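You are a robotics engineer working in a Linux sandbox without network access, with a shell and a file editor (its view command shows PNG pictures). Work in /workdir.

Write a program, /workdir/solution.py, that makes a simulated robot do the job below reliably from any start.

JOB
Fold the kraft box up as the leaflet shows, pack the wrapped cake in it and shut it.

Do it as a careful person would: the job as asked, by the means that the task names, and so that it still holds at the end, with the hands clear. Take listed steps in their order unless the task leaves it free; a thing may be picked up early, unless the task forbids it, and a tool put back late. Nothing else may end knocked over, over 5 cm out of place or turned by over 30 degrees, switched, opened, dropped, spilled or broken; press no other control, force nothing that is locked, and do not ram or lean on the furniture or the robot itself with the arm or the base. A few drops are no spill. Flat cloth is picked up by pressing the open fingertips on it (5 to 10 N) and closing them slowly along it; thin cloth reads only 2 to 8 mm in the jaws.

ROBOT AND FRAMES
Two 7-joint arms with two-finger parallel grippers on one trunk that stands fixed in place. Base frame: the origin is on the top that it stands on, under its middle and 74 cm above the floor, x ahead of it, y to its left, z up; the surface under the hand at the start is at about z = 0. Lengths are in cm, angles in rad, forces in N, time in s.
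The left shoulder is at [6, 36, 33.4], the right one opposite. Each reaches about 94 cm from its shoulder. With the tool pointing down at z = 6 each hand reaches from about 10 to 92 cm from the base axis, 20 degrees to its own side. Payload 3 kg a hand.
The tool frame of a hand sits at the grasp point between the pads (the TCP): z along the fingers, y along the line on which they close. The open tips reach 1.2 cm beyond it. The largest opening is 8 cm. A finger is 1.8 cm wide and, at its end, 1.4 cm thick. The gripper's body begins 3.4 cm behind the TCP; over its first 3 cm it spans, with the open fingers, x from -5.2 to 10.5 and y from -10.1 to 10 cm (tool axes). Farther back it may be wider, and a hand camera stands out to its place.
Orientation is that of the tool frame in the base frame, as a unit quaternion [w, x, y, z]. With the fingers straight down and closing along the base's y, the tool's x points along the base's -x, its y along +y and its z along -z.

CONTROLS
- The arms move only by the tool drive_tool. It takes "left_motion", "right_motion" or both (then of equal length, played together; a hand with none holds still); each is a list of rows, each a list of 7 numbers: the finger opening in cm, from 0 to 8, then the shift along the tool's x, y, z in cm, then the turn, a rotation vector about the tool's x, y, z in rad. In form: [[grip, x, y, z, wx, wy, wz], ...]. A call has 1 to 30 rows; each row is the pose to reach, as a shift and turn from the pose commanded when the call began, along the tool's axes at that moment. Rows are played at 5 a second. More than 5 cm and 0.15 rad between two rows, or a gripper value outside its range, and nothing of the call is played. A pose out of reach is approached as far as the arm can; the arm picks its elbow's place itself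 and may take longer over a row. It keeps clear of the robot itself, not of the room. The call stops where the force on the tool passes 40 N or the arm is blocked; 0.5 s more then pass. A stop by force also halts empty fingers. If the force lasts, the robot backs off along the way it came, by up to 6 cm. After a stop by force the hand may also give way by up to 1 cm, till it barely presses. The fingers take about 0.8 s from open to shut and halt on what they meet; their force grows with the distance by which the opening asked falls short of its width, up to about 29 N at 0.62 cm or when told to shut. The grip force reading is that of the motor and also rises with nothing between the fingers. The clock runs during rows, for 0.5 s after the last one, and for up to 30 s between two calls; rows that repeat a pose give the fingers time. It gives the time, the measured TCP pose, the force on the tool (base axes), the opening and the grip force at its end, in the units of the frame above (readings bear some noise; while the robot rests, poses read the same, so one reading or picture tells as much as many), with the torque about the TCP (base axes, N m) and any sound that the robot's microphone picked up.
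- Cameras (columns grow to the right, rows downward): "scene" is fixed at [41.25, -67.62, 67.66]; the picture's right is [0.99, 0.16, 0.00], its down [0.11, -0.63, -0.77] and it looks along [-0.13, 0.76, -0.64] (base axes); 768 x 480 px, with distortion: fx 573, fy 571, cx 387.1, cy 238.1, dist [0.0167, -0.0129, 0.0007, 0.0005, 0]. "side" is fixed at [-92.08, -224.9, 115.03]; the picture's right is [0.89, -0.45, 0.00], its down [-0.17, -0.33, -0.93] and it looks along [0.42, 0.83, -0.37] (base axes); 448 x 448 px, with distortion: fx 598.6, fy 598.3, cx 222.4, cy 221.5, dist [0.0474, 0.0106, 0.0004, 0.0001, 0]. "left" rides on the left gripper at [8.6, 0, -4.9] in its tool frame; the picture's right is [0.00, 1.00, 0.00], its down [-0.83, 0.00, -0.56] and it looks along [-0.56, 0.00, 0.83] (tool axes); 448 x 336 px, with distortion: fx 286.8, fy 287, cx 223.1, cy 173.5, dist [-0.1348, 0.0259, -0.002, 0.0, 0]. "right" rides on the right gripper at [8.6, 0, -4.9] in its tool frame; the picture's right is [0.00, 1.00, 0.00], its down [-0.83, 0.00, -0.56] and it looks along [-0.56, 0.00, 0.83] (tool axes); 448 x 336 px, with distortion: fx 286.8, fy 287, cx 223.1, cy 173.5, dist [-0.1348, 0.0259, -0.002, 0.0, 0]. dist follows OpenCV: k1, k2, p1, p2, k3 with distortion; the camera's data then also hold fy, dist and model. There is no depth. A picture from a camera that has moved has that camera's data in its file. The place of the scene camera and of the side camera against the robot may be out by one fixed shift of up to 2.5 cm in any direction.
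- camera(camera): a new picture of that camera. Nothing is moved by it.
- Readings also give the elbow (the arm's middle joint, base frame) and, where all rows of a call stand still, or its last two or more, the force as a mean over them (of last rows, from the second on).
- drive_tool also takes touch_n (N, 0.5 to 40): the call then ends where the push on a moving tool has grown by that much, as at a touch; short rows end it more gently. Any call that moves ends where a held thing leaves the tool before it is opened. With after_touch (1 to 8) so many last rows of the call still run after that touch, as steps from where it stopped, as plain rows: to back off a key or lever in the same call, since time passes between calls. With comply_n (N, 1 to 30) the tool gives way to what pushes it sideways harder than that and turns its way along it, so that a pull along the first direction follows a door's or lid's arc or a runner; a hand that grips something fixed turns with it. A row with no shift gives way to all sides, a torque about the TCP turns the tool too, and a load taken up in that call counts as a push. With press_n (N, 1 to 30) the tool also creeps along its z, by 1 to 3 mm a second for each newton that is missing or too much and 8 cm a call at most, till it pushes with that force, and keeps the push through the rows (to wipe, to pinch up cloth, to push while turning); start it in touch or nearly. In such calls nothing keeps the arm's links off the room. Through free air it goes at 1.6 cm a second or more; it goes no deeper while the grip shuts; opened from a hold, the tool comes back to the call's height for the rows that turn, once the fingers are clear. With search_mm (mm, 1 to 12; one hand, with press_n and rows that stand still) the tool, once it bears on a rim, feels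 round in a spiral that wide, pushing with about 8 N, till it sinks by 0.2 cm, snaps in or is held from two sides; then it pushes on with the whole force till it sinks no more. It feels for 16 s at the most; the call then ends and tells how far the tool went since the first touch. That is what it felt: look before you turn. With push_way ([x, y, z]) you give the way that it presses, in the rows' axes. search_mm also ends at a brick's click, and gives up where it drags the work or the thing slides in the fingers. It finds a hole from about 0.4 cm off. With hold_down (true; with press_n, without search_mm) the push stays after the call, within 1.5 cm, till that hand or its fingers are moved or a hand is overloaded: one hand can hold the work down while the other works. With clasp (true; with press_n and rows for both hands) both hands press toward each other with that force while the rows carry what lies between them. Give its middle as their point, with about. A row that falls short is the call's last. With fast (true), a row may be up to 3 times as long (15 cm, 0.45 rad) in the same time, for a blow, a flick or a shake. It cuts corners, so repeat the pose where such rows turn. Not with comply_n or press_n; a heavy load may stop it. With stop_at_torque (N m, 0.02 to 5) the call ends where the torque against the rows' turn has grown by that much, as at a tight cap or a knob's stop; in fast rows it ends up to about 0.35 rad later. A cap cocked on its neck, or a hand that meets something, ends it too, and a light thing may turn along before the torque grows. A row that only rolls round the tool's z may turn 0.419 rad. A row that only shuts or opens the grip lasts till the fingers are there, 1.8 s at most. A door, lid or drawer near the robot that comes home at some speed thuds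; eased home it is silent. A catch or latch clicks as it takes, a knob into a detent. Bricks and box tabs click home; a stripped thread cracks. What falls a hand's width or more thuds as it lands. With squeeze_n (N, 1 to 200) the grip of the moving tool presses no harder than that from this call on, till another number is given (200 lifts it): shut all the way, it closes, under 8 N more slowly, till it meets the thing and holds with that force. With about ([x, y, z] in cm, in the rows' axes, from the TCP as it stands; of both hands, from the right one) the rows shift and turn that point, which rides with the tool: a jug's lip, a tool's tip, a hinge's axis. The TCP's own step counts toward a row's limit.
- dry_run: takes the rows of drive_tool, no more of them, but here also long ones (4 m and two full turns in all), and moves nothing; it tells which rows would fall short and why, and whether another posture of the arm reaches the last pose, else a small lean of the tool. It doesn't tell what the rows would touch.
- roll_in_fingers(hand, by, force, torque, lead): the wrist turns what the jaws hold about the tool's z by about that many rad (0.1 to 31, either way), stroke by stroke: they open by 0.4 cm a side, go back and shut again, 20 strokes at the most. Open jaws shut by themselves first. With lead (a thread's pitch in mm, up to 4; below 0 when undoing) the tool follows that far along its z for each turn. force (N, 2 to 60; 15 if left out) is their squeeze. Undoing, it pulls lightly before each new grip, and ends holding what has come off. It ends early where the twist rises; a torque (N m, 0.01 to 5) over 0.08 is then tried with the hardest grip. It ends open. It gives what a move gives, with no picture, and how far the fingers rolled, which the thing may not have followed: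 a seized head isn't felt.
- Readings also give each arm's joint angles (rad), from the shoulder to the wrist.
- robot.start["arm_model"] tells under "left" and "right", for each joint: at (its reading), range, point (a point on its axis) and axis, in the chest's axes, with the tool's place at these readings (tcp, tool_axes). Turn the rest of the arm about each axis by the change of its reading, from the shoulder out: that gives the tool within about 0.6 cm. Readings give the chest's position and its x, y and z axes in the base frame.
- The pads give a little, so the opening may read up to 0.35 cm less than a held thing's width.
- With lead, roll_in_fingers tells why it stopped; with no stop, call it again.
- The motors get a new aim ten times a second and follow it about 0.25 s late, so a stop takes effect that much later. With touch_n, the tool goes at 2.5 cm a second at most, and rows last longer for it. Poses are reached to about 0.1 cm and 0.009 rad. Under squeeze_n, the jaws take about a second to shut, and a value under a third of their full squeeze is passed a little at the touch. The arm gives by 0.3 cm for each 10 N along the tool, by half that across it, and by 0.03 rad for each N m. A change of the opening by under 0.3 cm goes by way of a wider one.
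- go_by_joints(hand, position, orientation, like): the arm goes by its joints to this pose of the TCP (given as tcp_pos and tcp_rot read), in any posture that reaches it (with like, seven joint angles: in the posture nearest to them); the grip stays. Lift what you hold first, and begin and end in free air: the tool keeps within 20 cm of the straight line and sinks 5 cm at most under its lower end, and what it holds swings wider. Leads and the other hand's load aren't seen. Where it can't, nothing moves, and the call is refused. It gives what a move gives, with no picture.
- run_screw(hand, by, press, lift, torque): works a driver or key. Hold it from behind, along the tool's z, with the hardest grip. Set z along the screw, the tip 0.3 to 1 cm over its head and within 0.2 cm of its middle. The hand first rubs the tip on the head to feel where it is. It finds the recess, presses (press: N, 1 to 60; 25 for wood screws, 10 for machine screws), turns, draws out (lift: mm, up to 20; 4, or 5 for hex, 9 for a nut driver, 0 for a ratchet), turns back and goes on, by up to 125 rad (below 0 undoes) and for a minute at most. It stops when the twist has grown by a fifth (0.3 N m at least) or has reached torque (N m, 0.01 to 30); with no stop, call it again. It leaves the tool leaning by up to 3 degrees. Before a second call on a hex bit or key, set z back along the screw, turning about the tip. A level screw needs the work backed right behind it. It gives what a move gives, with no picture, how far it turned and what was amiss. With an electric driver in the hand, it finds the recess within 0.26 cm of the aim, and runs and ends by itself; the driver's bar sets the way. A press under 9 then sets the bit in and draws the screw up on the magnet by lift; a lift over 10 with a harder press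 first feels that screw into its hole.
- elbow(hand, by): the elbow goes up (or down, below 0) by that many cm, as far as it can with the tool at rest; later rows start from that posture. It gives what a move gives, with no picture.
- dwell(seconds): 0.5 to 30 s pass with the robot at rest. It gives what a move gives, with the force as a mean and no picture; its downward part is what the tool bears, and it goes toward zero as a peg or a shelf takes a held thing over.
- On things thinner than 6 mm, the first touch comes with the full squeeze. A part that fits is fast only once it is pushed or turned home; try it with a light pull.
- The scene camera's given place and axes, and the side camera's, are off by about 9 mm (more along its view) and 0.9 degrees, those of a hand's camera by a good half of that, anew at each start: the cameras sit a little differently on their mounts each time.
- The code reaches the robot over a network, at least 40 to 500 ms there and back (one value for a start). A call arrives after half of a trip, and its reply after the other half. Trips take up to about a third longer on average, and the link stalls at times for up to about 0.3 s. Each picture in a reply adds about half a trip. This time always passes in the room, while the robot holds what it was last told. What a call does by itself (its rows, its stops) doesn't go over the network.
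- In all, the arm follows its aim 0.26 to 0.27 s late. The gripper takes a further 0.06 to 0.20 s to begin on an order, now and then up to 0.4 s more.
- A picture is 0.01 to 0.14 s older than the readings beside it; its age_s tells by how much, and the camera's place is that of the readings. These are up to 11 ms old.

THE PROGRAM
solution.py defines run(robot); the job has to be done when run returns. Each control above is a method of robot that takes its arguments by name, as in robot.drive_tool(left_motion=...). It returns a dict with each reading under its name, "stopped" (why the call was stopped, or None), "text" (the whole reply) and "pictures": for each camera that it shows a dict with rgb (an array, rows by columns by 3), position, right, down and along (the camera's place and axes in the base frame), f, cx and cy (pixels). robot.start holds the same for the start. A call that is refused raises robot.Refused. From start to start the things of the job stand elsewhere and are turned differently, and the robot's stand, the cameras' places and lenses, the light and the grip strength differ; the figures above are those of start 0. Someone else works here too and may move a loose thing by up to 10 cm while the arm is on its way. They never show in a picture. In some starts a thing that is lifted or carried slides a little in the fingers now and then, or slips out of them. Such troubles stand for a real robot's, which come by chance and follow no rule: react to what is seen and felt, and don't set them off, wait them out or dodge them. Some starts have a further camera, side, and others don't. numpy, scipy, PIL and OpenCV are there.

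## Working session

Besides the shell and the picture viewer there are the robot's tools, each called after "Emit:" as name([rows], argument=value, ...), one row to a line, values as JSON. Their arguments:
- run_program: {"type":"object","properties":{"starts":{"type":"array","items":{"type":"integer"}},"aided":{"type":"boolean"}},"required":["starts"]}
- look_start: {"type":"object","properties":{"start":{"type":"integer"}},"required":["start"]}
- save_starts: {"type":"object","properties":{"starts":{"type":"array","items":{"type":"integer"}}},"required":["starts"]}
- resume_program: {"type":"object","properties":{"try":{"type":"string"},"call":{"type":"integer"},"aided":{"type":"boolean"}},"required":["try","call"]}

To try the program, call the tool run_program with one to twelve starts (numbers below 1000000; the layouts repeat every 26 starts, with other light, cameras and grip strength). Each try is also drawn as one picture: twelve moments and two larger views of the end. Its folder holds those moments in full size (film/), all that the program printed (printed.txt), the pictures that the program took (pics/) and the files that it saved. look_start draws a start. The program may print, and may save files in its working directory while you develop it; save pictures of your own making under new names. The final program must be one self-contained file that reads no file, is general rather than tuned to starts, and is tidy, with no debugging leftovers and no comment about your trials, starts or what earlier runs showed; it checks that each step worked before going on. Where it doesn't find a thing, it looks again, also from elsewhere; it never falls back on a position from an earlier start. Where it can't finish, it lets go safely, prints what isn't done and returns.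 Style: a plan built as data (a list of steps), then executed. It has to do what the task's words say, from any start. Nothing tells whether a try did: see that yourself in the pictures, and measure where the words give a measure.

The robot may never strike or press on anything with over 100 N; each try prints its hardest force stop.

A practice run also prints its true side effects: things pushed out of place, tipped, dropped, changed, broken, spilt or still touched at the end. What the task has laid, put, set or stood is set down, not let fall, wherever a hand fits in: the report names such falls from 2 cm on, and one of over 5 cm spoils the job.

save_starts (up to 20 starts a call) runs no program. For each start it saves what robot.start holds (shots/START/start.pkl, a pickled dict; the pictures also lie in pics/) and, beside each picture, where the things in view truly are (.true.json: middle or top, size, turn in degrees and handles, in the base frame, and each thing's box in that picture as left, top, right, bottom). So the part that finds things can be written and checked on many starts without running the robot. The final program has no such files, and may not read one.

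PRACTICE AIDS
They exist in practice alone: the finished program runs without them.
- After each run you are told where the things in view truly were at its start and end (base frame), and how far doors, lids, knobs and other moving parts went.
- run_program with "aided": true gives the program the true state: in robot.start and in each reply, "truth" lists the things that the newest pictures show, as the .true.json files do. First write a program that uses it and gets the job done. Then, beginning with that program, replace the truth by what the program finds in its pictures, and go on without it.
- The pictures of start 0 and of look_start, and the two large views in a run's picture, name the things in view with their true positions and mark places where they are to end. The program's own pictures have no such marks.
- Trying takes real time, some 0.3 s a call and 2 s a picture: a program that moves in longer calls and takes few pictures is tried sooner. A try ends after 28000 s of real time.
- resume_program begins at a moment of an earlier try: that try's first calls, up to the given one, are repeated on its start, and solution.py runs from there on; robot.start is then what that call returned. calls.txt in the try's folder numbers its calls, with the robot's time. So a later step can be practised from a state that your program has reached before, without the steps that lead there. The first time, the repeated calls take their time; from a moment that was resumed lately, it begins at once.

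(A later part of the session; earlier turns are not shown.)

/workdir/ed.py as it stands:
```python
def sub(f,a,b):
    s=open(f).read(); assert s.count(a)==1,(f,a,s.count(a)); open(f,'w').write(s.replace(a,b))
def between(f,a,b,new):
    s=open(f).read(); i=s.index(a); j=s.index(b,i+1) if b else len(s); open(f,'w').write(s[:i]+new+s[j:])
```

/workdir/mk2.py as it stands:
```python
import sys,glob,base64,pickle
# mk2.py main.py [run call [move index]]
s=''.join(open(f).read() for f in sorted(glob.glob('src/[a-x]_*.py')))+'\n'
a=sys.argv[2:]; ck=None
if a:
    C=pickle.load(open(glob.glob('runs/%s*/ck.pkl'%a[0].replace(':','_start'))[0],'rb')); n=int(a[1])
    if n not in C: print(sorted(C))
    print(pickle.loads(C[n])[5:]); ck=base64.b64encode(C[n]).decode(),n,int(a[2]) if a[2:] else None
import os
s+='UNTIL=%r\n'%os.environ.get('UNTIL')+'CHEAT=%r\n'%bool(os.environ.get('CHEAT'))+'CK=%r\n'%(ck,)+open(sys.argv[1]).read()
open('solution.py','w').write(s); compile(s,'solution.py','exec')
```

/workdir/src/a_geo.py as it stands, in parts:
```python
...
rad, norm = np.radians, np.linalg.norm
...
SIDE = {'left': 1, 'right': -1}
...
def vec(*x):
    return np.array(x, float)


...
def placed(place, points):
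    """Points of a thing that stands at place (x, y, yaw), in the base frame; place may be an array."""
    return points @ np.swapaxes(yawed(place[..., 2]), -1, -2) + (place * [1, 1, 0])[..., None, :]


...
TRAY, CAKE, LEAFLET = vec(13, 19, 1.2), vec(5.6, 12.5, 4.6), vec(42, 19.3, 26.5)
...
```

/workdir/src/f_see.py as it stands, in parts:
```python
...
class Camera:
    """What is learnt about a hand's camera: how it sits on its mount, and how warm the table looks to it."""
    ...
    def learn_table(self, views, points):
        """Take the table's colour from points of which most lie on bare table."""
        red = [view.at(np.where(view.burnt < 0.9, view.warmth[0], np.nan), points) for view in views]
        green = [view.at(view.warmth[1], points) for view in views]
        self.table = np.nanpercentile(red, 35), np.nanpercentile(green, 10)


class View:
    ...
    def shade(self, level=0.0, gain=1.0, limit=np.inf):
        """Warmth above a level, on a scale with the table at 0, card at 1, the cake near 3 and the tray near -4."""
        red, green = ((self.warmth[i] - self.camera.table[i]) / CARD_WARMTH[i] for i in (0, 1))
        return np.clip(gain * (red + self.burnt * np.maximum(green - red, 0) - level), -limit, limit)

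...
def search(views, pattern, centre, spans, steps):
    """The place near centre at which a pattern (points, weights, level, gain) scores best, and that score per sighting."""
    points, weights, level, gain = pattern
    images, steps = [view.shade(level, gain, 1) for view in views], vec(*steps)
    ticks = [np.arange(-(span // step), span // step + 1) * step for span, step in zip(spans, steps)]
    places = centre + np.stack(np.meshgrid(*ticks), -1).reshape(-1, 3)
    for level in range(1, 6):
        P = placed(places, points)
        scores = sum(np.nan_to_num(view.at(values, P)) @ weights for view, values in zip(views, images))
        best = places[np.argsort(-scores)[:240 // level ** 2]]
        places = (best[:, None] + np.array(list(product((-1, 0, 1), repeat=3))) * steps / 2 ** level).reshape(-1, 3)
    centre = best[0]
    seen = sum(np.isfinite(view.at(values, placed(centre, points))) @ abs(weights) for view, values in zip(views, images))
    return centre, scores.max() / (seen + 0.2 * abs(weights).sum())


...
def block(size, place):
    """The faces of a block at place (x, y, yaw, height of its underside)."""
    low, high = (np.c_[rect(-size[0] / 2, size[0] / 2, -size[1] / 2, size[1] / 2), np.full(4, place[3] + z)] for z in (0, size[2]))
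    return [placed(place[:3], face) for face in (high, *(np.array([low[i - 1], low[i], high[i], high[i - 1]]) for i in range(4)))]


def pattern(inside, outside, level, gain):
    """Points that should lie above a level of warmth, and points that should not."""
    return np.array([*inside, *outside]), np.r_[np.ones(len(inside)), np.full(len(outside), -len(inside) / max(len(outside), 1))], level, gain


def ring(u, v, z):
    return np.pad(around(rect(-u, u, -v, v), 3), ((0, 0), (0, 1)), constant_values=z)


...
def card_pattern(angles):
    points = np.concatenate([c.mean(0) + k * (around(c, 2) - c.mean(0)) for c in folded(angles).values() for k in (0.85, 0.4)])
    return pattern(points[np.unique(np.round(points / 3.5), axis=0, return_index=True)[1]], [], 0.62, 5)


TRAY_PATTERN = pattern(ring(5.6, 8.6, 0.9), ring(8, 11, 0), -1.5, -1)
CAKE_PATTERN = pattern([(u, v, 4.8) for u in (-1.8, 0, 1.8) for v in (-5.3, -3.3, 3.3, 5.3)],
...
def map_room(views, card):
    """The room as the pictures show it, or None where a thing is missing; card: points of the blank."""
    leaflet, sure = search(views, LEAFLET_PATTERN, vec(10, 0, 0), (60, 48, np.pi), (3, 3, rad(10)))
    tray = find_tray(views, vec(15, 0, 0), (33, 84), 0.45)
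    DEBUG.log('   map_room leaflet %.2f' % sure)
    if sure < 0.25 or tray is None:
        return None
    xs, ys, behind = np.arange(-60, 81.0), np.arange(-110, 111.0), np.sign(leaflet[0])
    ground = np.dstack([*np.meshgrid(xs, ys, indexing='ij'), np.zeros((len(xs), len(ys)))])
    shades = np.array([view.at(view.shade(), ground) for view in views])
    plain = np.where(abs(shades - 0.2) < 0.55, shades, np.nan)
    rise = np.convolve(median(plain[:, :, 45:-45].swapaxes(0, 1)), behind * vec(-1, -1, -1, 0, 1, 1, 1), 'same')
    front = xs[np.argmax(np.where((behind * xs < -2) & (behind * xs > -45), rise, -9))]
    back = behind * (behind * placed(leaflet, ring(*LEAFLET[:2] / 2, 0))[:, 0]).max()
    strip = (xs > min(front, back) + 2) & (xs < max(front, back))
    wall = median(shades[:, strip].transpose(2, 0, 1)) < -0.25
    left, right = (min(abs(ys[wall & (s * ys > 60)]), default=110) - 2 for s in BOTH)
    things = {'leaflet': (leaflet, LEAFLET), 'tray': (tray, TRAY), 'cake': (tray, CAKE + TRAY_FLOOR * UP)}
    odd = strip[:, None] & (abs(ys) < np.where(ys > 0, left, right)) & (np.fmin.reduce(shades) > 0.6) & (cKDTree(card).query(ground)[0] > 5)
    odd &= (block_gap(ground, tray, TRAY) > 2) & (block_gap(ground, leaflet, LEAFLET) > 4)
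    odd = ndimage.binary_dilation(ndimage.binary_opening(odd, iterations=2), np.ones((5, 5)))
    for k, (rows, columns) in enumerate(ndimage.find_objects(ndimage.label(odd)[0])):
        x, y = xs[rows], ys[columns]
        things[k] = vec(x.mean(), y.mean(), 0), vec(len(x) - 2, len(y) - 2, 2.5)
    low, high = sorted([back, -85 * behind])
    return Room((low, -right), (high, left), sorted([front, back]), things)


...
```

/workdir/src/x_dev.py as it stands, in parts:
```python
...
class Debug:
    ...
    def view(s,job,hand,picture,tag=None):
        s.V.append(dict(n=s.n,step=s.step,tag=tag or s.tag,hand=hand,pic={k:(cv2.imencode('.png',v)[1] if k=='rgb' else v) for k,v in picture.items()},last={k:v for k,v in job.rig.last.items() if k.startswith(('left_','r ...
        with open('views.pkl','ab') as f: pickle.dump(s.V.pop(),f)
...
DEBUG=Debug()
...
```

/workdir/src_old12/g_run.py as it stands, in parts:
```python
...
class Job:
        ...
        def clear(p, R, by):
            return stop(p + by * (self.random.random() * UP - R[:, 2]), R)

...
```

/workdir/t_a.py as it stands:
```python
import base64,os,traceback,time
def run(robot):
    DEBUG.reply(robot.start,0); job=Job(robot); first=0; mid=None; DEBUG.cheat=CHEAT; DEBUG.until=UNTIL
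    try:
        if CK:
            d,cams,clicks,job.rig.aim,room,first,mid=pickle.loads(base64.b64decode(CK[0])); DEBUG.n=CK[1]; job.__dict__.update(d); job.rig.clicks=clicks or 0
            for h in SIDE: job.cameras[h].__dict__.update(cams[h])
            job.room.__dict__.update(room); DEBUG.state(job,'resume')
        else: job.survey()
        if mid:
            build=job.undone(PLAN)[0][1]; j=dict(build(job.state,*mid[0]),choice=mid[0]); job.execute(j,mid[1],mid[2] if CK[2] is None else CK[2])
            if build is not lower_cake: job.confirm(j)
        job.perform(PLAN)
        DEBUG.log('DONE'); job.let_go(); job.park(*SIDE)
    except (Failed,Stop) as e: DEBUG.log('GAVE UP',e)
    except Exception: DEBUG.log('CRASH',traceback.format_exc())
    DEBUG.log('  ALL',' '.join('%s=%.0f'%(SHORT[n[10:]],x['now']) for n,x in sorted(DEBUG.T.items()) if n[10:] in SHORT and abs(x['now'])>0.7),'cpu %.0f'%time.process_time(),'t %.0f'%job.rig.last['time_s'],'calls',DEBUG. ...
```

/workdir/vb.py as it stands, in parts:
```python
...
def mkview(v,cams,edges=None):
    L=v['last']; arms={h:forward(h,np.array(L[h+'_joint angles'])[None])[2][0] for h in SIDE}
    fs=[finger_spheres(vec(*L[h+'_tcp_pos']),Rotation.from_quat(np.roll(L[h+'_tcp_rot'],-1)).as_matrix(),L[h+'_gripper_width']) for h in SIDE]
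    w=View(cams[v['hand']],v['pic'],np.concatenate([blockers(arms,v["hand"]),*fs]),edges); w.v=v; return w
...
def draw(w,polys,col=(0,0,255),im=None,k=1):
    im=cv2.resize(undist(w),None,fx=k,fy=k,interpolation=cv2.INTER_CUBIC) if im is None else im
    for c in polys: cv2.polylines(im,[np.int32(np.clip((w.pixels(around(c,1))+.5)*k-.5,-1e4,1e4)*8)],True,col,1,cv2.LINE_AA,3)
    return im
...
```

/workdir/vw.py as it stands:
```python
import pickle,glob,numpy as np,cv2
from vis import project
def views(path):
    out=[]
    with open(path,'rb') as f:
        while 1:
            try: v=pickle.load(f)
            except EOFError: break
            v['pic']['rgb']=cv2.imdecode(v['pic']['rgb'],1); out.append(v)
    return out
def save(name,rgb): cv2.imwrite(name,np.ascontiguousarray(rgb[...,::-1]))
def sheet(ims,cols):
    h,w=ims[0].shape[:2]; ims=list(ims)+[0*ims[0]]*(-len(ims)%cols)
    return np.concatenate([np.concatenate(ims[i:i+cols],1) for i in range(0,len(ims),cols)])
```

```bash
cd /workdir && cat src/c_ops.py
```

```text
# ---------------------------------------------------------------- the folds, as data
# A fold is a list of moves in the box frame. A move is (kind, paths, options); paths gives each of the
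# roles 'work' and 'hold' its waypoints (position, axes, opening).

TIP, FINGER_X, FINGER_Y = 1.23, 0.9, 1.45
BOTH = 1, -1
EARS = list(product(('front ear', 'back ear'), BOTH))
FOOTING = rect(-6, 6, -4, 4)
PINCHES = {'front': [(0, 0, 1), (0, 0, -1), (1, 30, 1), (-1, 30, 1)],
           'tuck': [(0, 0, 1), (0, 0, -1), (1, 25, 1), (-1, 25, 1), (1, 25, -1), (-1, 25, -1)]}
PRESSES = [(u, v, yaw) for u, v in ((0, 0), (0, 19), (0, -9.5), (12, 0), (-12, 0), (19.5, 0), (-19.5, 0))
           for yaw in (0, 90, 180, 270)]
# Ways to hold the blank down beside the working hand: turn, lean, side of the camera, sideways shift.
STAYS = sorted({(s * yaw, lean, flip, s * off) for s in BOTH for yaw, lean, flips, off in (
    (0, 10, BOTH, 0), (0, 25, BOTH, 0), (0, 40, [-1], 0), (30, 10, BOTH, 0), (30, 40, [-1], 0),
    (30, 40, [-1], -3.5), (55, 25, BOTH, 0), (55, 25, [1], -3.5)) for flip in flips})


def move(kind, options=None, **paths):
    return kind, {role: p if isinstance(p, list) else [p] for role, p in paths.items()}, options or {}


def pause(seconds):
    return move('wait', dict(seconds=seconds))


def fold(moves, states, after, grasp=None, ground=FOOTING, void=(), mishaps=(), trust=0.04):
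    """states: the crease angles that the card passes through; after: those it ends with, or else mishaps;
    grasp: how the other hand holds the box meanwhile; ground, void: points that must and must not be over the table;
    trust: how much it counts for the outcome that the moves went through."""
    ground, void = (np.array([(*point[:2], 0) for point in points], float) for points in (ground, void))
    return dict(moves=moves, states=states, after=after, grasp=grasp, ground=ground, void=void, mishaps=mishaps, trust=trust)


def rest(angle):
    """The angle that a crease springs back to."""
    return round(0.62 * (angle - 10))


def shifted(way, by, opening=None):
    return way[0] + by, way[1], way[2] if opening is None else opening


def backed(way, by, opening=None):
    return shifted(way, -by * way[1][:, 2], opening)


def on_panel(angles, name, point, z, x, opening=0):
    """A waypoint that is fixed to a panel; point, z and x are given as the blank lies flat."""
    R, t = hinged(angles)[name]
    return R @ point + t, R @ tool(z, x), opening


def chain(back, pitch, heading):
    """Crease angles from the slopes of the back wall, the lid and the tuck flap."""
    return {'back': back, 'lid': pitch - back, 'tuck': heading - pitch}


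def while_held(state, flap):
    if flap == 'front':
        return {'front': 90}
    if state.get('back', 0) < 30:
        return chain(0, 0, 68)
    return chain(84, 3, 68)


def pinch_way(angles, flap, end, lean, flip):
    """The jaws on a raised flap: at its middle, or toward one end and leaning away over it."""
    _, crease, way, _ = PANELS[flap]
    depth, off = (6.6 if end else 6.3, 5.5) if flap == 'front' else (5.1 if end else 4.7, 4.3)
    along = (end or 1) * EU
    return on_panel(angles, flap, crease + depth * way + end * off * EU, -sin(lean) * along - cos(lean) * way, flip * along)


def press_way(u, v, yaw):
    """An edge of the shut fingers on the flat card."""
    R = tool(-UP, vec(cos(yaw), sin(yaw), 0)) @ turn(rad(15) * EU)
    return vec(u, v, CARD) - R @ vec(0, FINGER_Y, TIP), R, 0


def grasp_way(state, grasp):
    return press_way(*grasp) if grasp in PRESSES else pinch_way(while_held(state, grasp[0]), *grasp)


def pinch_path(state, grasp):
    """The waypoints from a free flap to the flap as it is held; the first has the jaws at a slant that they can take."""
    flap, held = grasp[0], while_held(state, grasp[0])
    free = {name: state.get(name, 0) for name in held}
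    slope = sum(free.values())
    near = {**free, flap: free[flap] + np.clip(slope, 62, 105) - slope}
    path = [pinch_way({n: near[n] + k * (held[n] - near[n]) for n in held}, *grasp) for k in np.linspace(0, 1, 5)]
    return [(pinch_way(free, *grasp)[0], *path[0][1:]), *path]


def hand_gap(way, points):
    """Gap between the body of a hand and raised points of the card."""
    centres, points = way[0] + HAND[2:, :3] @ way[1].T, points[points[:, 2] > 1]
    return (cKDTree(points).query(centres)[0] - HAND[2:, 3]).min()


def rolled(way, side, angle, pivot):
    """A waypoint that rides on the box as its one side is lifted about a line pivot cm toward the other."""
    R, at = turn(-side * rad(angle) * EV), -side * pivot * EU
    return at + R @ (way[0] - at), R @ way[1], way[2]


def nose_on(angles, name, along, flip):
    """Gives the waypoints that put the side of the shut fingers behind a flap, r cm from its crease."""
    parent, crease, way, _ = PANELS[name]
    Rp, tp = hinged(angles)[parent]

    def nose(angle, r, lean=22, lift=0.0):
        R = tool(-sin(lean) * way - cos(lean) * UP, flip * way)
        corner = (r * cos(angle) + 0.1 * sin(angle)) * way + (r * sin(angle) - 0.1 * cos(angle) + lift) * UP
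        return Rp @ (crease + along + corner - R @ vec(-flip * FINGER_X, 0, TIP)) + tp, Rp @ R, 0

    return nose


def jaws_at(way, flip, point, across, lean, opening):
    """Jaws that close along way and lean out along it; point lies on the line of their tips, across cm beyond its middle."""
    z, y = -sin(lean) * way - cos(lean) * UP, cos(lean) * way - sin(lean) * UP
    return point - TIP * z - across * y, tool(z, flip * np.cross(way, UP)), opening


def astride(way, flip, near, far):
    """Jaws that have one fingertip on each of two points."""
    lean = np.degrees(np.arctan2(near[2] - far[2], (far - near) @ way))
    return jaws_at(way, flip, (near + far) / 2, 0, lean, norm(far - near))


def leave(nose, angle):
    return move('go', work=[nose(a, 4.5) for a in np.linspace(angle - 20, angle / 2 - 15, 4)] + [nose(angle / 2 - 5, 11, 10)])


def lift_flap(state, name, share, flip, how, overhang):
    """Hold the blank down and push a flap upright with the side of the fingers. They get under its edge
    where it juts out over the table or is raised already; else they first draw it up by pushing on it."""
    _, crease, way, _ = PANELS[name]
    edge, goal, along = (WALL, 105, 6 * share) if name == 'front' else (TUCK, 112, 4.4 * share)
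    hold_turn, hold_lean, hold_flip, off = how
    off *= -way[1]
    if 'back' in state or state.get(name, 0) > 35 or abs(along + off) > 6.1:
        return None
    nose, away = nose_on({}, name, along * EU, flip), yawed(rad(hold_turn)) @ -way
    R = tool(-sin(hold_lean) * away - cos(hold_lean) * UP, hold_flip * away)
    stay = crease + (along + off) * EU - 11.2 * way + CARD * UP - R @ vec(hold_flip * FINGER_X, 0, TIP), R, 4
    ground, void = [*FOOTING, crease + 3 * way, crease - 12 * way], []
    stroke = [(9, edge - 0.6, 22), (40, edge - 1.66, 22), (50, edge - 2, 22), (100, 3.8, 22)]
    if overhang:
        ground = [*rect(-6, 6, 2, 6), stay[0] + 3 * way]
        void = [crease + (edge - 2.7) * way + (along + 1.5 * s) * EU for s in BOTH]
        stroke = [(9, edge - 0.6, 36), (40, edge - 0.95, 32), (60, edge - 1.9, 25), (100, 3.8, 22)]
        under = [nose(-15, edge + 2, 40), nose(-13, edge - 0.4, 40), nose(-6, edge - 0.6, 38), nose(2, edge - 0.6, 34)]
        start = [move('enter', work=nose(0, edge + 2.5, 40, 6)), move('feel', dict(force=10), work=under)]
    elif state.get(name, 0) > 10:
        start = [move('enter', work=nose(0, edge + 1.5, lift=10)), move('go', work=nose(9, edge + 1.2))]
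    else:
        start = [
            move('enter', work=nose(0, edge + 0.9, 0, 7)),
            move('settle', work=[nose(0, edge + 0.8, 0, lift) for lift in (0.7, 0.25, 0.05)]),
            move('catch', dict(force=12.5), work=nose(0, edge - 0.65, 0, 0.05)),
            move('go', work=[nose(a, edge - 0.65, 0, 0.05) for a in np.linspace(7, 42, 6)]),
            move('go', work=[nose(0, edge + 1.5, 10, 5), nose(9, edge + 1.2)])]
    angles, *shape = zip(*stroke)
    over = [nose(a, *(np.interp(a, angles, values) for values in shape)) for a in np.linspace(9, goal, goal // 7)]
    moves = [move('enter', hold=shifted(stay, 7 * UP)), move('press', dict(force=27), hold=stay), *start,
             move('go', work=over), pause(4), leave(nose, goal), move('go', hold=shifted(stay, 8 * UP))]
    states = [{**state, name: a} for a in (0, 45, 90, goal)]
    if hand_gap(stay, card_points(*states[1:])) > 0.8:
        return fold(moves, states[:3], {name: rest(goal)}, None, ground, void, [{name: 22}])


def raise_walls(state, pinch, along, flip):
    """Fold the front wall flat and hold the base by it; push the lid up to it by the tuck flap, so the back wall folds."""
    grasp, nose = ('tuck', *pinch), nose_on({}, 'front', along * EU, flip)

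    def tuck(back, pitch, heading):
        return pinch_way(chain(back, pitch, heading), *grasp)

    def taut(angle):
        return shifted(tuck(angle, angle, 56 + 0.6 * angle), vec(0, 0.7, 0.5 * sin(angle)))

    top = 84 if state.get('front', 0) > 68 else 70  # a lid that has been bent the wrong way needs a sharper crease beside it
    over = [(b, max(b - 136, -12), 62) for b in (60, 75, 90, 105, 120, 130, 138)]
    moves = [
        move('enter', work=nose(30, WALL + 0.8, 3, 7)),
        move('go', work=[nose(30, WALL + 0.8, 3, -0.8), *(nose(a, WALL, 3, -1.2) for a in (45, 60, 75, 90))]
             + [nose(a, 5, (a - 84) / 3) for a in range(100, 151, 10)]),
        move('bear', dict(force=13), work=[]),
        move('draw', hold=[taut(a) for a in (3, 3, 3, 10, 20, 30, 40)]),
        move('draw', hold=[taut(a) for a in np.linspace(50, top, 4)]),
        pause(3.5),
        move('go', dict(step=4.9), hold=[*map(taut, range(top - 10, 19, -10)), taut(12), tuck(27, 1, 58)]),
        move('go', dict(step=1), hold=tuck(45, -12, 60)),
        move('go', dict(step=1.5), hold=[tuck(*k) for k in over]),
        pause(5),
        move('go', hold=[tuck(b, 3, 68) for b in (120, 105, 84)]),
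        move('lift', work=[]),
        move('go', work=[nose(a, 4.5, (a - 80) / 3) for a in (145, 120, 95, 80)] + [nose(85, 11, 0)])]
    front = {'front': 95, **{('front ear', s): -12 for s in BOTH}}
    after = {**front, **chain(66, -11, 49)}
    states = [state, {**state, 'front': 90, **chain(top, top, 98)}, {**state, **after}]
    if state.get('back', 0) < 50 and all(state.get(ear, 0) < 65 for ear in EARS):
        return fold(moves, states, after, grasp, [*FOOTING, (0, 6)], mishaps=[front, {**front, **chain(25, -15, 48)}, after])


def turn_ear(state, pinch, wall, s, flip):
    """Take an ear between the fingers from above and turn it well past square."""
    name, w = (wall + ' ear', s), 1 if wall == 'back' else -1
    now = state.get(name, 0)

    def fork(angle, opening=0, lift=0):
        point = vec(s * (EAR_U + 4.2), w * (HALF_V + 5.4 + lift), 0)
        return on_panel({wall: 88, name: angle}, name, point, -w * EV, flip * s * EU, opening)

    moves = [
        move('go', hold=pinch_way(chain(87, 3, 68), 'tuck', *pinch)),
        move('enter', work=fork(now, 5, 8)),
        move('feel', dict(force=10), work=fork(now, 5)),
        move('pinch', dict(force=10), work=fork(now)),
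        move('feel', dict(force=18), work=[fork(a) for a in np.linspace(now, 140, 10)[1:]]),
        move('check', work=[]),
        pause(5),
        move('go', work=[fork(a) for a in (125, 110, 95, 82)] + [fork(82, 2.5)] * 3 + [fork(82, 2.5, 6)])]
    if now < 65 and state.get(('outer', s), 0) < 80:
        states = [{**state, **while_held(state, 'tuck')}]
        return fold(moves, states, {name: 81}, ('tuck', *pinch), mishaps=[{name: 50}], trust=0.4)


def roll_side(state, pinch, s, flip):
    """Tip the box to get under a side's three panels, curl them over the ears and squeeze the inner wall home."""
    def at(u, z):
        return vec(s * u, 0, z)

    def inner(outer, heading, r):
        mid = (outer + heading) / 2
        return at(HALF_U + WALL * cos(outer) + TOP * cos(mid) + r * cos(heading) + 0.1 * sin(heading),
                  0.1 + WALL * sin(outer) + TOP * sin(mid) + r * sin(heading) - 0.1 * cos(heading))

    def vee(outer, heading, r, height):
        return astride(s * EU, flip, inner(outer, heading, r), at(HALF_U + height * cos(outer) + 0.1, 0.1 + height * sin(outer)))

    jaws = partial(jaws_at, s * EU, flip)
    grasp = ('tuck', *pinch)
    stay = pinch_way(chain(83, 22, 75), *grasp)
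    lifts = [(8, jaws(at(21, 3.5), 4, 30, 8)), (4, jaws(at(20.6, 5), 4, 30, 8)), (0, jaws(inner(24, 42, 5.2), 4, 28, 8))]
    curl = [jaws(inner(o, h, 5), g / 2, 25, g) for o, h, g in ((36, 62, 8), (48, 84, 7), (60, 108, 6), (72, 132, 5), (82, 155, 4))]
    again = [jaws(inner(o, h, 5), -3.5 - FINGER_Y, 40, 7) for o, h in ((45, 85), (58, 110), (68, 132))]
    squeeze = [vee(*k) for k in ((76, 152, 4.5, 5.7), (85, 180, 4.3, 5), (89, 210, 4.3, 4), (90, 240, 4.3, 3.3), (90, 258, 4.3, 3.1))]
    home = jaws(at(HALF_U - TOP / 2, 3.4), 0, 0, 0.1)
    behind = [jaws(at(20, 15), -5, 35, 7), jaws(at(19, 10), -5, 40, 7)]
    scoop = [
        move('go', hold=stay),
        move('travel', work=jaws(at(26.5, 9), 4, 30, 8)),
        move('go', hold=rolled(stay, s, 10, 11)),
        move('settle', work=jaws(at(24.5, 4.5), 4, 30, 8)),
        move('go', dict(step=1.5), work=[jaws(at(23, 1.6), 4, 30, 8), jaws(at(21.1, 1.6), 4, 30, 8)]),
        move('go', dict(step=1.5), work=[w for _, w in lifts], hold=[rolled(stay, s, a, 11) for a, _ in lifts]),
        *[move('go', dict(step=1.5), work=w) for w in curl],
        pause(2),
        move('go', work=[curl[-2], curl[-3], jaws(at(17, 11), 3.5, 25, 7), jaws(at(19, 16), 3.5, 30, 7), *behind])]
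    moves = [
        *(scoop if state.get(('outer', s), 0) < 35 else [move('go', hold=stay), move('travel', work=behind[1])]),
        *[move('go', dict(step=1.5), work=w) for w in again],
        *[move('go', dict(step=1), work=w) for w in squeeze],
        move('click', work=home),
        move('go', work=[shifted(home, 0, 3), shifted(home, 0, 3), shifted(home, 9 * UP, 3)]),
        move('go', hold=grasp_way(state, grasp))]
    held = {**state, **while_held(state, 'tuck')}
    shut = {'back': 85, 'lid': -85, 'front': 85, **{(name, s): 90 for name in ('outer', 'top', 'inner', 'front ear', 'back ear')}}
    mishaps = [dict(zip([('outer', s), ('top', s), ('inner', s)], angles))
               for angles in ((2, 30, 0), (20, 8, 3), (48, 22, 5), (50, 30, 60), (79, 65, 110))]
    mishaps[0].update({(ear, s): 64 for ear in ('front ear', 'back ear')})  # an ear that has sprung out keeps the wall down
    if state.get(('outer', s), 0) < 80:
        states = [held, {**held, ('outer', s): 10}, {**held, ('outer', s): 40, ('top', s): 15}]
        return fold(moves, states, shut, grasp, mishaps=mishaps, trust=0.6)


def fold_wing(state, pinch, s, flip):
    """Hold the lid out level by the tuck flap, and push a wing so far over that it springs back to square."""
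    held, name = {**state, **while_held(state, 'tuck')}, ('wing', s)
    nose = nose_on(held, name, 17.3 * EV, flip)
    over = [nose(a, 4.2, np.interp(a, [30, 90, 160], [45, 25, 19])) for a in np.linspace(-20, 160, 16)]
    under = [nose(a, r, 45) for a, r in ((-25, WING + 2.5), (-35, WING + 0.7), (-38, 5.3))]
    moves = [move('enter', work=nose(0, WING + 2.5, 45, 4)), move('go', dict(step=2), work=under + over),
             pause(4), leave(nose, 160)]
    if state.get(name, 0) < 85:
        return fold(moves, [held, {**held, name: 90}], {name: 93}, ('tuck', *pinch), mishaps=[{name: 45}, {name: 93}])


def cake_grip(along, flip, lean=0, askew=0):
    """The jaws across the cake, in the cake's frame."""
    return vec(0, along, CAKE_GRIP), yawed(rad(askew)) @ tool(-UP, flip * EV) @ turn(rad(lean) * EV), 8


def lower_cake(state, flip):
    """Set the cake down in the middle of the box."""
    grip = vec(0, 0.1, CARD + CAKE_GRIP), tool(-UP, flip * EU), 0
    moves = [move('travel', work=shifted(grip, 9.5 * UP)), move('set down', work=shifted(grip, 0, 6.6)),
             move('go', work=shifted(grip, 11 * UP, 6.6))]
    if 'cake' not in state:
        return fold(moves, [state], {'cake': 1})


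def shut_lid(state, flip):
    """Swing the lid up by its tuck flap; then ride it down between the jaws, which bend the flap in behind the front wall."""
    def out(angle):
        return vec(0, cos(angle), sin(angle))

    def on_lid(pitch, from_end):
        return vec(0, HALF_V, 0.1) + WALL * out(85) + (LID - from_end) * out(pitch) + 0.1 * out(pitch - 90)

    def on_tuck(pitch, bend, r, off=0.0):
        return on_lid(pitch, 0) - 0.1 * out(pitch - 90) + r * out(pitch + bend) + (0.1 + off) * out(pitch + bend - 90)

    def shove(pitch, bend, r, lean):
        off = FINGER_Y / 2 * abs(sin(pitch + bend + lean))
        return jaws_at(EV, flip, on_tuck(pitch, bend, r, off), -4 - FINGER_Y / 2, lean, 8)

    def ride(pitch, bend, from_end, r):
        return astride(EV, flip, on_tuck(pitch, bend, r), on_lid(pitch, from_end))

    def push(pitch, from_end, lean):
        return jaws_at(EV, flip, on_lid(pitch, from_end), 4, lean, 8)

    def slowly(*ways):
        return [move('go', dict(step=0.7), work=list(ways))]

    swing = [shove(p, 57 + p / 10, np.interp(p, [0, 70, 106], [3.8, 4.3, 5.6]), max(25, 40 - p / 3)) for p in range(2, 107, 13)]
    behind = shifted(swing[0], 2.5 * EV)
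    moves = [
        move('enter', work=backed(behind, 7)),
        move('go', work=behind),
        *slowly(*swing),
        *slowly(*(ride(*k) for k in ((114, 70, 3.4, 5.2), (120, 82, 4.2, 5.3), (125, 96, 4.6, 5.3), (129, 109, 4.8, 5.3)))),
        pause(3),
        *slowly(*(ride(pitch, 109, 4.8, 5.3) for pitch in (135, 141, 146))),
        *slowly(ride(153, 107, 5.5, 4.1)),
        *slowly(*(push(*k) for k in ((158, 6, -6), (165, 5.5, 0), (172, 4, 0)))),
        move('touch', dict(force=6), work=push(184, 3, 0)),
        pause(8),
        move('go', work=shifted(push(180, 3, 0), 9 * UP))]
    after = {'lid': 95, 'tuck': 85}
    if state['back'] + state['lid'] < 170:
        states = [state, {**state, 'lid': 5}, {**state, **after}]
        return fold(moves, states, after, mishaps=[*({'lid': angle} for angle in (-40, 0, 35, 65)), after])


def above_table(job):
    ways = [way for _, paths, _ in job['moves'] for path in paths.values() for way in path]
    return len(job['void']) or min((p[2] + HAND[2:, :3] @ R[2] - HAND[2:, 3]).min() for p, R, _ in ways) > 0


def variants(build, state, *choices):
    return [dict(job, choice=c) for c in product(*choices) if (job := build(state, *c)) and above_table(job)]
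```

```bash
cd /workdir && cat > q58.py <<'E'
from vb import *
import re
LOG=[]
DEBUG.log=lambda *a:LOG.append(' '.join(map(str,a)))
for d in sorted(glob.glob('runs/0[67]*_start*'))[int(sys.argv[1])::2]:
    if int(d[5:8])<69 or d[5:8]=='071' or not glob.glob(d+'/views.pkl'): continue
    V=[]
    for v in views(d+'/views.pkl'):
        if v['tag'] not in ('survey','calib'): break
        V.append(v)
    if not V: continue
    cams={h:Camera() for h in SIDE}
    S=[mkview(v,cams) for v in V if v['tag']=='survey'][-8:]
    strip=np.array([(x,y,0) for x in range(0,25,2) for y in range(-64,65,2)])
    for h in SIDE: cams[h].learn_table([w for w in S if w.camera is cams[h]],strip)
    LOG.clear(); r=map_room(S,placed(V[-1]['place'],card_pattern({})[0]))
    print(d[5:],r is not None,*[l.strip()[:22] for l in LOG])
E
(timeout 500 python3 q58.py 0 > /tmp/o1.txt 2>&1 & timeout 500 python3 q58.py 1 > /tmp/o2.txt 2>&1; wait); cat /tmp/o1.txt /tmp/o2.txt; python3 mk2.py t_a.py
```

```text
069_start55 True tray 0.56/0.62 [ 24.4  map_room leaflet 0.57
069_start58 True tray 0.69/0.80 [11.6 6 map_room leaflet 0.59
Traceback (most recent call last):
  File "/workdir/q58.py", line 16, in <module>
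    LOG.clear(); r=map_room(S,placed(V[-1]['place'],card_pattern({})[0]))
                              ~~~~~~^^^^^^^^^^^^^^^^^^^^^^^^^^^^^^^^^^^^
  File "<string>", line 80, in placed
TypeError: 'NoneType' object is not subscriptable
069_start52 True tray 0.55/0.49 [ 21.1  map_room leaflet 0.58
069_start56 True tray 0.73/0.66 [ 6.1 1 map_room leaflet 0.61
069_start63 True tray 0.71/0.41 [13.4 1 map_room leaflet 0.63
069_start67 True tray 0.54/0.81 [19.1 6 map_room leaflet 0.55
069_start69 True tray 0.63/0.51 [19.1 2 map_room leaflet 0.52
069_start73 True tray 0.59/0.67 [ 15.3  map_room leaflet 0.57
070_start100 True tray 0.56/0.74 [15.6 5 map_room leaflet 0.65
070_start103 True tray 0.55/0.70 [ 12.   map_room leaflet 0.56
070_start80 True tray 0.67/0.57 [ 11.2  map_room leaflet 0.60
070_start88 True tray 0.67/0.62 [ 0.6 1 map_room leaflet 0.57
070_start90 True tray 0.57/0.74 [18.1 5 map_room leaflet 0.62
070_start94 True tray 0.56/0.43 [ 21.1  map_room leaflet 0.50
072_start104 True tray 0.52/0.64 [ 20.9  map_room leaflet 0.62
072_start108 True tray 0.66/0.63 [ 6.1 1 map_room leaflet 0.59
072_start114 True tray 0.54/0.44 [ 0.2 2 map_room leaflet 0.52
072_start120 True tray 0.62/0.67 [ 20.6  map_room leaflet 0.54
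072_start78 True tray 0.65/0.66 [ 21.1  map_room leaflet 0.60
072_start85 True tray 0.58/0.48 [18.9 1 map_room leaflet 0.56
```

```bash
cd /workdir && sed -i "s/    if not V: continue/    if not V or V[-1]['place'] is None: continue/" q58.py && timeout 500 python3 q58.py 0; head -30 runs/069_start66/log.txt | cut -c1-200
```

```text
069_start55 True tray 0.56/0.62 [ 24.4  map_room leaflet 0.57
069_start58 True tray 0.69/0.80 [11.6 6 map_room leaflet 0.59
069_start68 True tray 0.60/0.66 [ 20.3  map_room leaflet 0.53
069_start71 True tray 0.78/0.66 [20.3 2 map_room leaflet 0.61
069_start79 True tray 0.51/0.70 [ 15.6  map_room leaflet 0.47
070_start101 True tray 0.78/0.81 [ 5.6 1 map_room leaflet 0.65
070_start78 True tray 0.64/0.66 [ 21.1  map_room leaflet 0.59
070_start85 True tray 0.59/0.41 [19.2 1 map_room leaflet 0.55
070_start89 True tray 0.65/0.50 [13.3 1 map_room leaflet 0.63
070_start92 True tray 0.53/0.50 [ 15.6  map_room leaflet 0.45
070_start95 True tray 0.69/0.71 [19.4 2 map_room leaflet 0.62
072_start106 True tray 0.66/0.58 [ 11.7  map_room leaflet 0.56
072_start111 True tray 0.73/0.61 [18.8 1 map_room leaflet 0.65
072_start115 True tray 0.73/0.60 [13.4 1 map_room leaflet 0.59
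072_start126 False tray 0.74/0.23 [ 4.8 3 map_room leaflet 0.54
072_start80 True tray 0.67/0.56 [ 11.4  map_room leaflet 0.61
072_start94 True tray 0.55/0.45 [ 20.9  map_room leaflet 0.50
   travel left 0 [[22.4, 4.1, 143.5, 30.6, 25.0, 12.0], [16.8, 7.3, 143.5, 34.7, 27.4, 12.0]]
   travel right 1 [[35.3, 3.6, 143.8, 31.0, 27.4, 12.0], [16.8, 7.3, 143.5, 34.7, 40.8, 12.0]]
   travel left 0 [[16.8, 7.3, 143.5, 34.7, 40.9, 12.0], [23.8, 2.9, 148.0, 37.8, 48.3, 12.0]]
   travel left 2 [[23.8, 2.9, 148.0, 37.8, 48.5, 12.0], [15.1, 3.4, 150.6, 48.9, 40.7, 12.0]]
   travel left 2 [[15.6, 3.4, 150.8, 49.0, 41.2, 12.0], [25.8, 2.4, 142.7, 39.8, 34.3, 12.0]]
   travel left 1 [[25.8, 2.4, 142.6, 39.7, 34.2, 12.0], [18.5, 5.8, 145.6, 46.5, 17.0, 12.0]]
   travel left 2 [[18.5, 5.7, 145.6, 46.5, 16.9, 12.0], [16.8, 7.3, 143.5, 34.7, 40.9, 12.0]]
   travel right 0 [[16.9, 7.2, 143.6, 34.8, 40.8, 12.0], [23.8, 2.9, 148.0, 37.8, 48.1, 12.0]]
   travel right 2 [[23.8, 2.9, 148.1, 37.8, 48.4, 12.0], [15.1, 3.4, 150.6, 48.9, 40.6, 12.0]]
   travel right 2 [[15.6, 3.4, 150.7, 48.9, 41.1, 12.0], [25.8, 2.4, 142.7, 39.8, 34.2, 12.0]]
   travel right 1 [[25.8, 2.4, 142.7, 39.8, 34.2, 12.0], [18.5, 5.8, 145.6, 46.5, 17.0, 12.0]]
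   travel right 1 [[18.4, 5.8, 145.5, 46.4, 17.0, 12.0], [16.8, 7.3, 143.5, 34.7, 40.8, 12.0]]
   travel left 0 [[16.8, 7.3, 143.4, 34.6, 40.9, 12.0], [14.0, 11.3, 138.1, 37.8, 22.7, 12.0]]
   travel left 0 [[13.7, 11.3, 138.1, 37.8, 22.7, 12.0], [8.9, 2.7, 140.4, 31.0, 32.2, 12.0]]
   travel left 0 [[8.9, 2.6, 140.4, 31.0, 32.2, 12.0], [25.7, 6.8, 143.1, 39.7, 42.6, 12.0]]
   travel left 1 [[25.7, 6.8, 143.2, 39.7, 42.6, 12.0], [25.1, 3.0, 146.3, 46.5, 30.9, 12.0]]
   travel left 3 [[25.1, 3.0, 146.2, 46.4, 30.9, 12.0], [16.8, 7.3, 143.5, 34.7, 40.9, 12.0]]
   refused go_by_joints it found no way there; nothing moved
   travel left 1 [[24.4, 4.8, 148.0, 48.3, 31.2, 12.0], [16.8, 7.3, 143.5, 34.7, 40.9, 12.0]]
   travel right 0 [[16.9, 7.2, 143.5, 34.7, 40.7, 12.0], [14.0, 11.3, 138.1, 37.8, 22.5, 12.0]]
   travel right 0 [[13.7, 11.3, 138.0, 37.8, 22.5, 12.0], [8.9, 2.7, 140.4, 31.0, 31.8, 12.0]]
   travel right 0 [[8.8, 2.7, 140.3, 30.9, 31.8, 12.0], [25.7, 6.8, 143.1, 39.7, 42.4, 12.0]]
   travel right 1 [[25.6, 6.9, 143.2, 39.6, 42.4, 12.0], [25.1, 3.0, 146.3, 46.5, 30.7, 12.0]]
   travel right 2 [[25.0, 3.0, 146.2, 46.4, 30.7, 12.0], [16.8, 7.3, 143.5, 34.7, 40.6, 12.0]]
   travel left 0 [[16.6, 7.3, 143.4, 34.6, 40.6, 12.0], [23.8, 2.9, 148.0, 37.8, 48.2, 12.0]]
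   travel left 1 [[23.7, 3.0, 148.0, 37.7, 48.6, 12.0], [15.1, 3.4, 150.6, 48.9, 40.6, 12.0]]
   travel left 1 [[15.7, 3.5, 150.7, 48.9, 41.3, 12.0], [25.8, 2.4, 142.7, 39.8, 34.3, 12.0]]
   refused go_by_joints it found no way there; nothing moved
   travel left 2 [[15.7, 3.5, 150.7, 48.9, 41.3, 12.0], [25.8, 2.4, 142.7, 39.8, 34.3, 12.0]]
   travel left 1 [[25.8, 2.4, 142.7, 39.8, 34.3, 12.0], [18.5, 5.8, 145.6, 46.5, 16.9, 12.0]]
```

```bash
cd /workdir && grep -m4 -n "tray\|map_room" runs/072_start126/log.txt | cut -c1-150; cat > q59.py <<'E'
from vb import *
DEBUG.log=print
d='runs/072_start126'
V=[]
for v in views(d+'/views.pkl'):
    if v['tag'] not in ('survey','calib'): break
    V.append(v)
cams={h:Camera() for h in SIDE}
S=[mkview(v,cams) for v in V if v['tag']=='survey'][-8:]
strip=np.array([(x,y,0) for x in range(0,25,2) for y in range(-64,65,2)])
for h in SIDE: cams[h].learn_table([w for w in S if w.camera is cams[h]],strip)
place, sure = search(S, TRAY_PATTERN, vec(15,0,0), (33,84, np.pi / 2), (2.5, 2.5, rad(18))); print(place*D,sure)
print(search(S, TRAY_PATTERN, vec(15,58,0), (10,10, np.pi / 2), (2.5, 2.5, rad(18))))
ims=[draw(w,block(TRAY,np.r_[place,0])) for w in S]
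cv2.imwrite('/tmp/a.png',np.vstack([np.hstack(ims[:4]),np.hstack(ims[4:])])[...,::-1])
E
python3 q59.py
```

```text
19:    tray 0.74 [ 4.8 33.  92.3]
20:   map_room leaflet 0.54
30:    tray 0.58 [15.3 58.4 31.5]
31:   map_room leaflet 0.65
[ 4.84 32.97 92.25] 0.7448747152619589
(array([15.62, 57.69,  0.51]), np.float64(0.41315536274768344))
```

View /tmp/a.png

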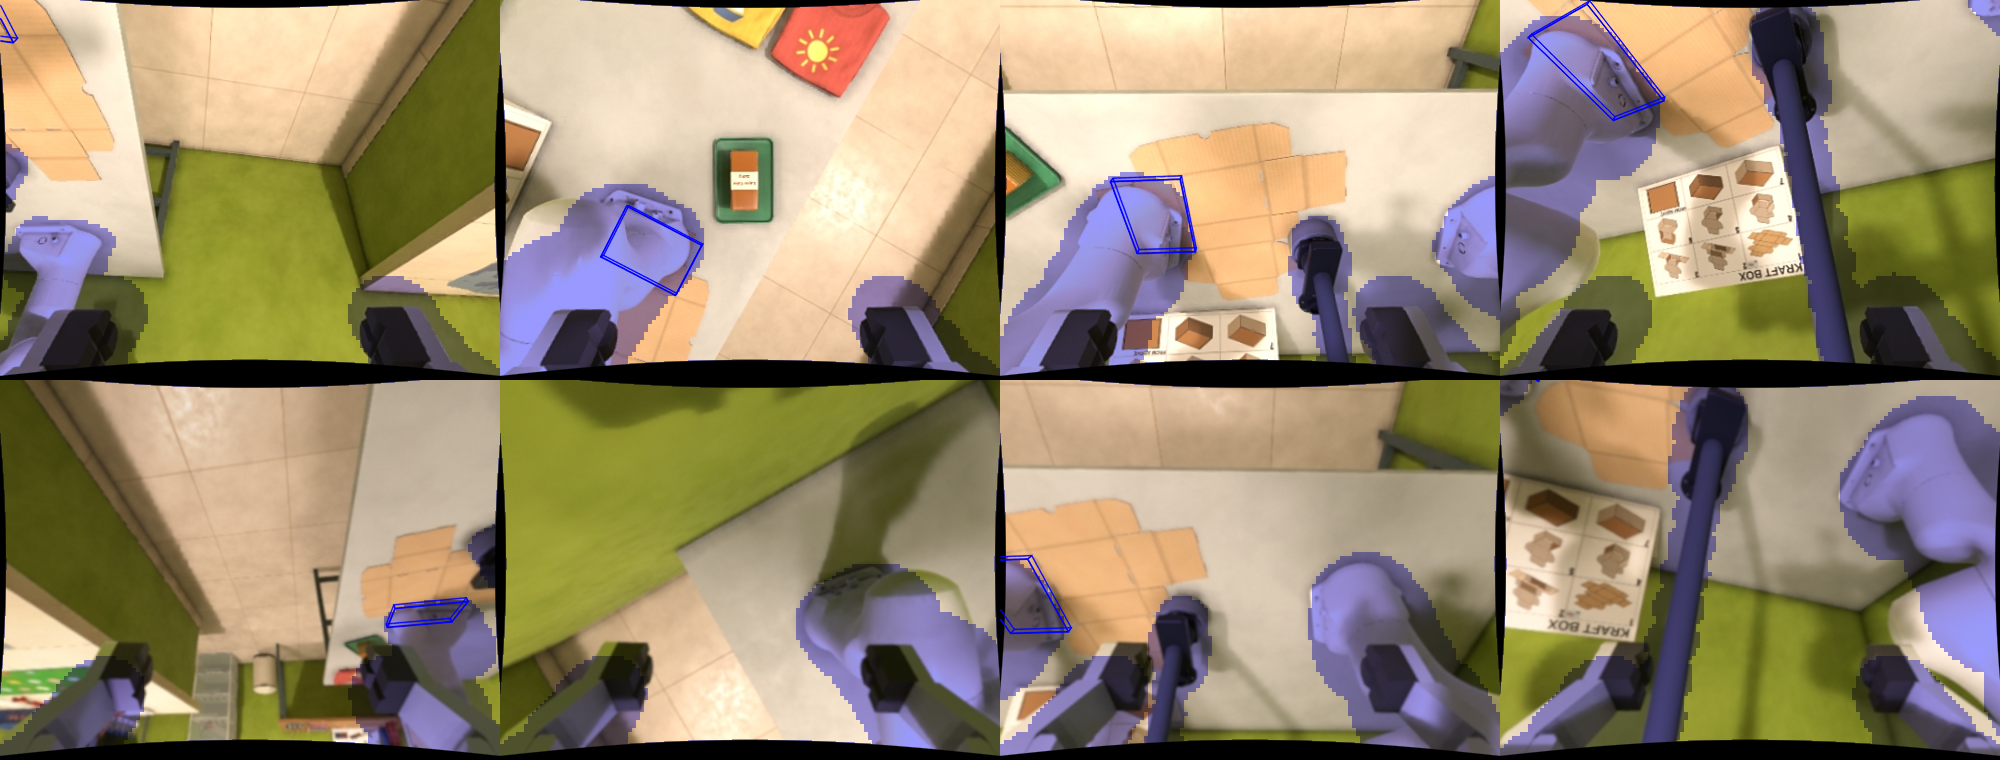

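```bash
cd /workdir && cat > /tmp/e1.py <<'E'
from ed import *
f='src/f_see.py'
sub(f,'''    """The place near centre at which a pattern (points, weights, level, gain) scores best, and that score per sighting."""
    points, weights, level, gain = pattern
    images, steps = [view.shade(level, gain, 1) for view in views], vec(*steps)
''','''    """The place near centre at which a pattern scores best, and that score per sighting."""
    points, weights, level, gain, bias = pattern
    images, steps = [view.shade(level, gain, 1) + bias for view in views], vec(*steps)
''')
sub(f,'''def pattern(inside, outside, level, gain):
    """Points that should lie above a level of warmth, and points that should not."""
    return np.array([*inside, *outside]), np.r_[np.ones(len(inside)), np.full(len(outside), -len(inside) / max(len(outside), 1))], level, gain
''','''def pattern(inside, outside, level, gain, bias=0):
    """Points that should lie above a level of warmth, and points that should not; with bias 1 only the former add to the score."""
    weights = np.r_[np.ones(len(inside)), np.full(len(outside), -len(inside) / max(len(outside), 1))]
    return np.array([*inside, *outside]), weights, level, gain, bias
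''')
sub(f,"ring(8, 11, 0), -1.5, -1)","ring(8, 11, 0), -1.5, -1, 1)")
sub(f,"(33, 84), 0.45)","(33, 84), 0.3)")
E
PYTHONPATH=. python3 /tmp/e1.py; (timeout 500 python3 q58.py 0 > /tmp/o1.txt 2>&1 & timeout 500 python3 q58.py 1 > /tmp/o2.txt 2>&1; wait); cat /tmp/o1.txt /tmp/o2.txt; cat q48.py
```

```text
069_start55 True tray 0.60/0.62 [ 24.5  map_room leaflet 0.57
069_start58 True tray 0.70/0.80 [11.6 6 map_room leaflet 0.59
069_start68 True tray 0.65/0.66 [ 20.6  map_room leaflet 0.53
069_start71 True tray 0.86/0.66 [20.3 2 map_room leaflet 0.61
069_start79 True tray 0.51/0.70 [ 15.6  map_room leaflet 0.47
070_start101 True tray 0.82/0.81 [ 5.6 1 map_room leaflet 0.65
070_start78 True tray 0.70/0.66 [ 21.1  map_room leaflet 0.59
070_start85 True tray 0.63/0.46 [18.9 1 map_room leaflet 0.55
070_start89 True tray 0.70/0.50 [13.3 1 map_room leaflet 0.63
070_start92 True tray 0.58/0.50 [ 15.3  map_room leaflet 0.45
070_start95 True tray 0.76/0.71 [19.2 2 map_room leaflet 0.62
072_start106 True tray 0.66/0.58 [11.7 1 map_room leaflet 0.56
072_start111 True tray 0.78/0.61 [18.8 1 map_room leaflet 0.65
072_start115 True tray 0.75/0.60 [13.6 1 map_room leaflet 0.59
072_start126 True tray 0.46/0.58 [15.3 5 map_room leaflet 0.54
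072_start80 True tray 0.67/0.56 [ 11.2  map_room leaflet 0.61
072_start94 True tray 0.62/0.45 [ 20.9  map_room leaflet 0.50
069_start52 True tray 0.60/0.49 [ 20.9  map_room leaflet 0.58
069_start56 True tray 0.79/0.66 [ 6.1 1 map_room leaflet 0.61
069_start63 True tray 0.71/0.42 [14.5 1 map_room leaflet 0.63
069_start67 True tray 0.49/0.80 [19.1 6 map_room leaflet 0.55
069_start69 True tray 0.70/0.51 [19.2 2 map_room leaflet 0.52
069_start73 True tray 0.60/0.67 [ 15.6  map_room leaflet 0.57
070_start100 True tray 0.59/0.74 [15.6 5 map_room leaflet 0.65
070_start103 True tray 0.51/0.70 [ 12.5  map_room leaflet 0.56
070_start80 True tray 0.67/0.57 [ 11.2  map_room leaflet 0.60
070_start88 True tray 0.73/0.62 [ 0.9 1 map_room leaflet 0.57
070_start90 True tray 0.56/0.74 [18.1 5 map_room leaflet 0.62
070_start94 True tray 0.62/0.43 [ 20.9  map_room leaflet 0.50
072_start104 True tray 0.59/0.64 [ 20.9  map_room leaflet 0.62
072_start108 True tray 0.70/0.63 [   6.1 map_room leaflet 0.59
072_start114 True tray 0.58/0.44 [ 0.8 2 map_room leaflet 0.52
072_start120 True tray 0.69/0.67 [ 20.6  map_room leaflet 0.54
072_start78 True tray 0.71/0.66 [ 21.1  map_room leaflet 0.60
072_start85 True tray 0.62/0.41 [19.1 1 map_room leaflet 0.56
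from vb import *
DEBUG.log=lambda *a:None
rows=[]
for d in sys.argv[1:]:
    d='runs/'+d.replace(':','_start'); L=open(d+'/log.txt').read()
    m=re.search(r'room .*\] \[ *(\S+) +(\S+?)\.?\] \{',L); edges=[float(m[1]),float(m[2])]
    for v in views(d+'/views.pkl'):
        if v['tag'] not in('tray','cake') or 'cake tray' not in v['T']: continue
        cams={h:Camera() for h in SIDE}
        for h in SIDE: cams[h].__dict__.update(v['cams'][h])
        w=mkview(v,cams,edges); t=pl(v['T']['cake tray'])
        place,sure=search([w],TRAY_PATTERN,t+vec(.7,-.6,.05),(15,15,np.pi/2),(2.5,2.5,rad(18)))
        x,sp,ag=fit([w],partial(block,TRAY),np.r_[place,0],vec(1.5,1.5,0.15,0.1),0,-1)
        e=norm([*(x[:2]-t[:2]),12*wrap(2*(x[2]-t[2]))/2])
        if sure>0.4: print('%s %s %d sure %.2f ag %.2f sd %.2f err %.1f'%('BAD ' if e>2 else 'good',d[-6:],v['n'],sure,ag,sp[:3]@[1,1,12],e),flush=True)
```

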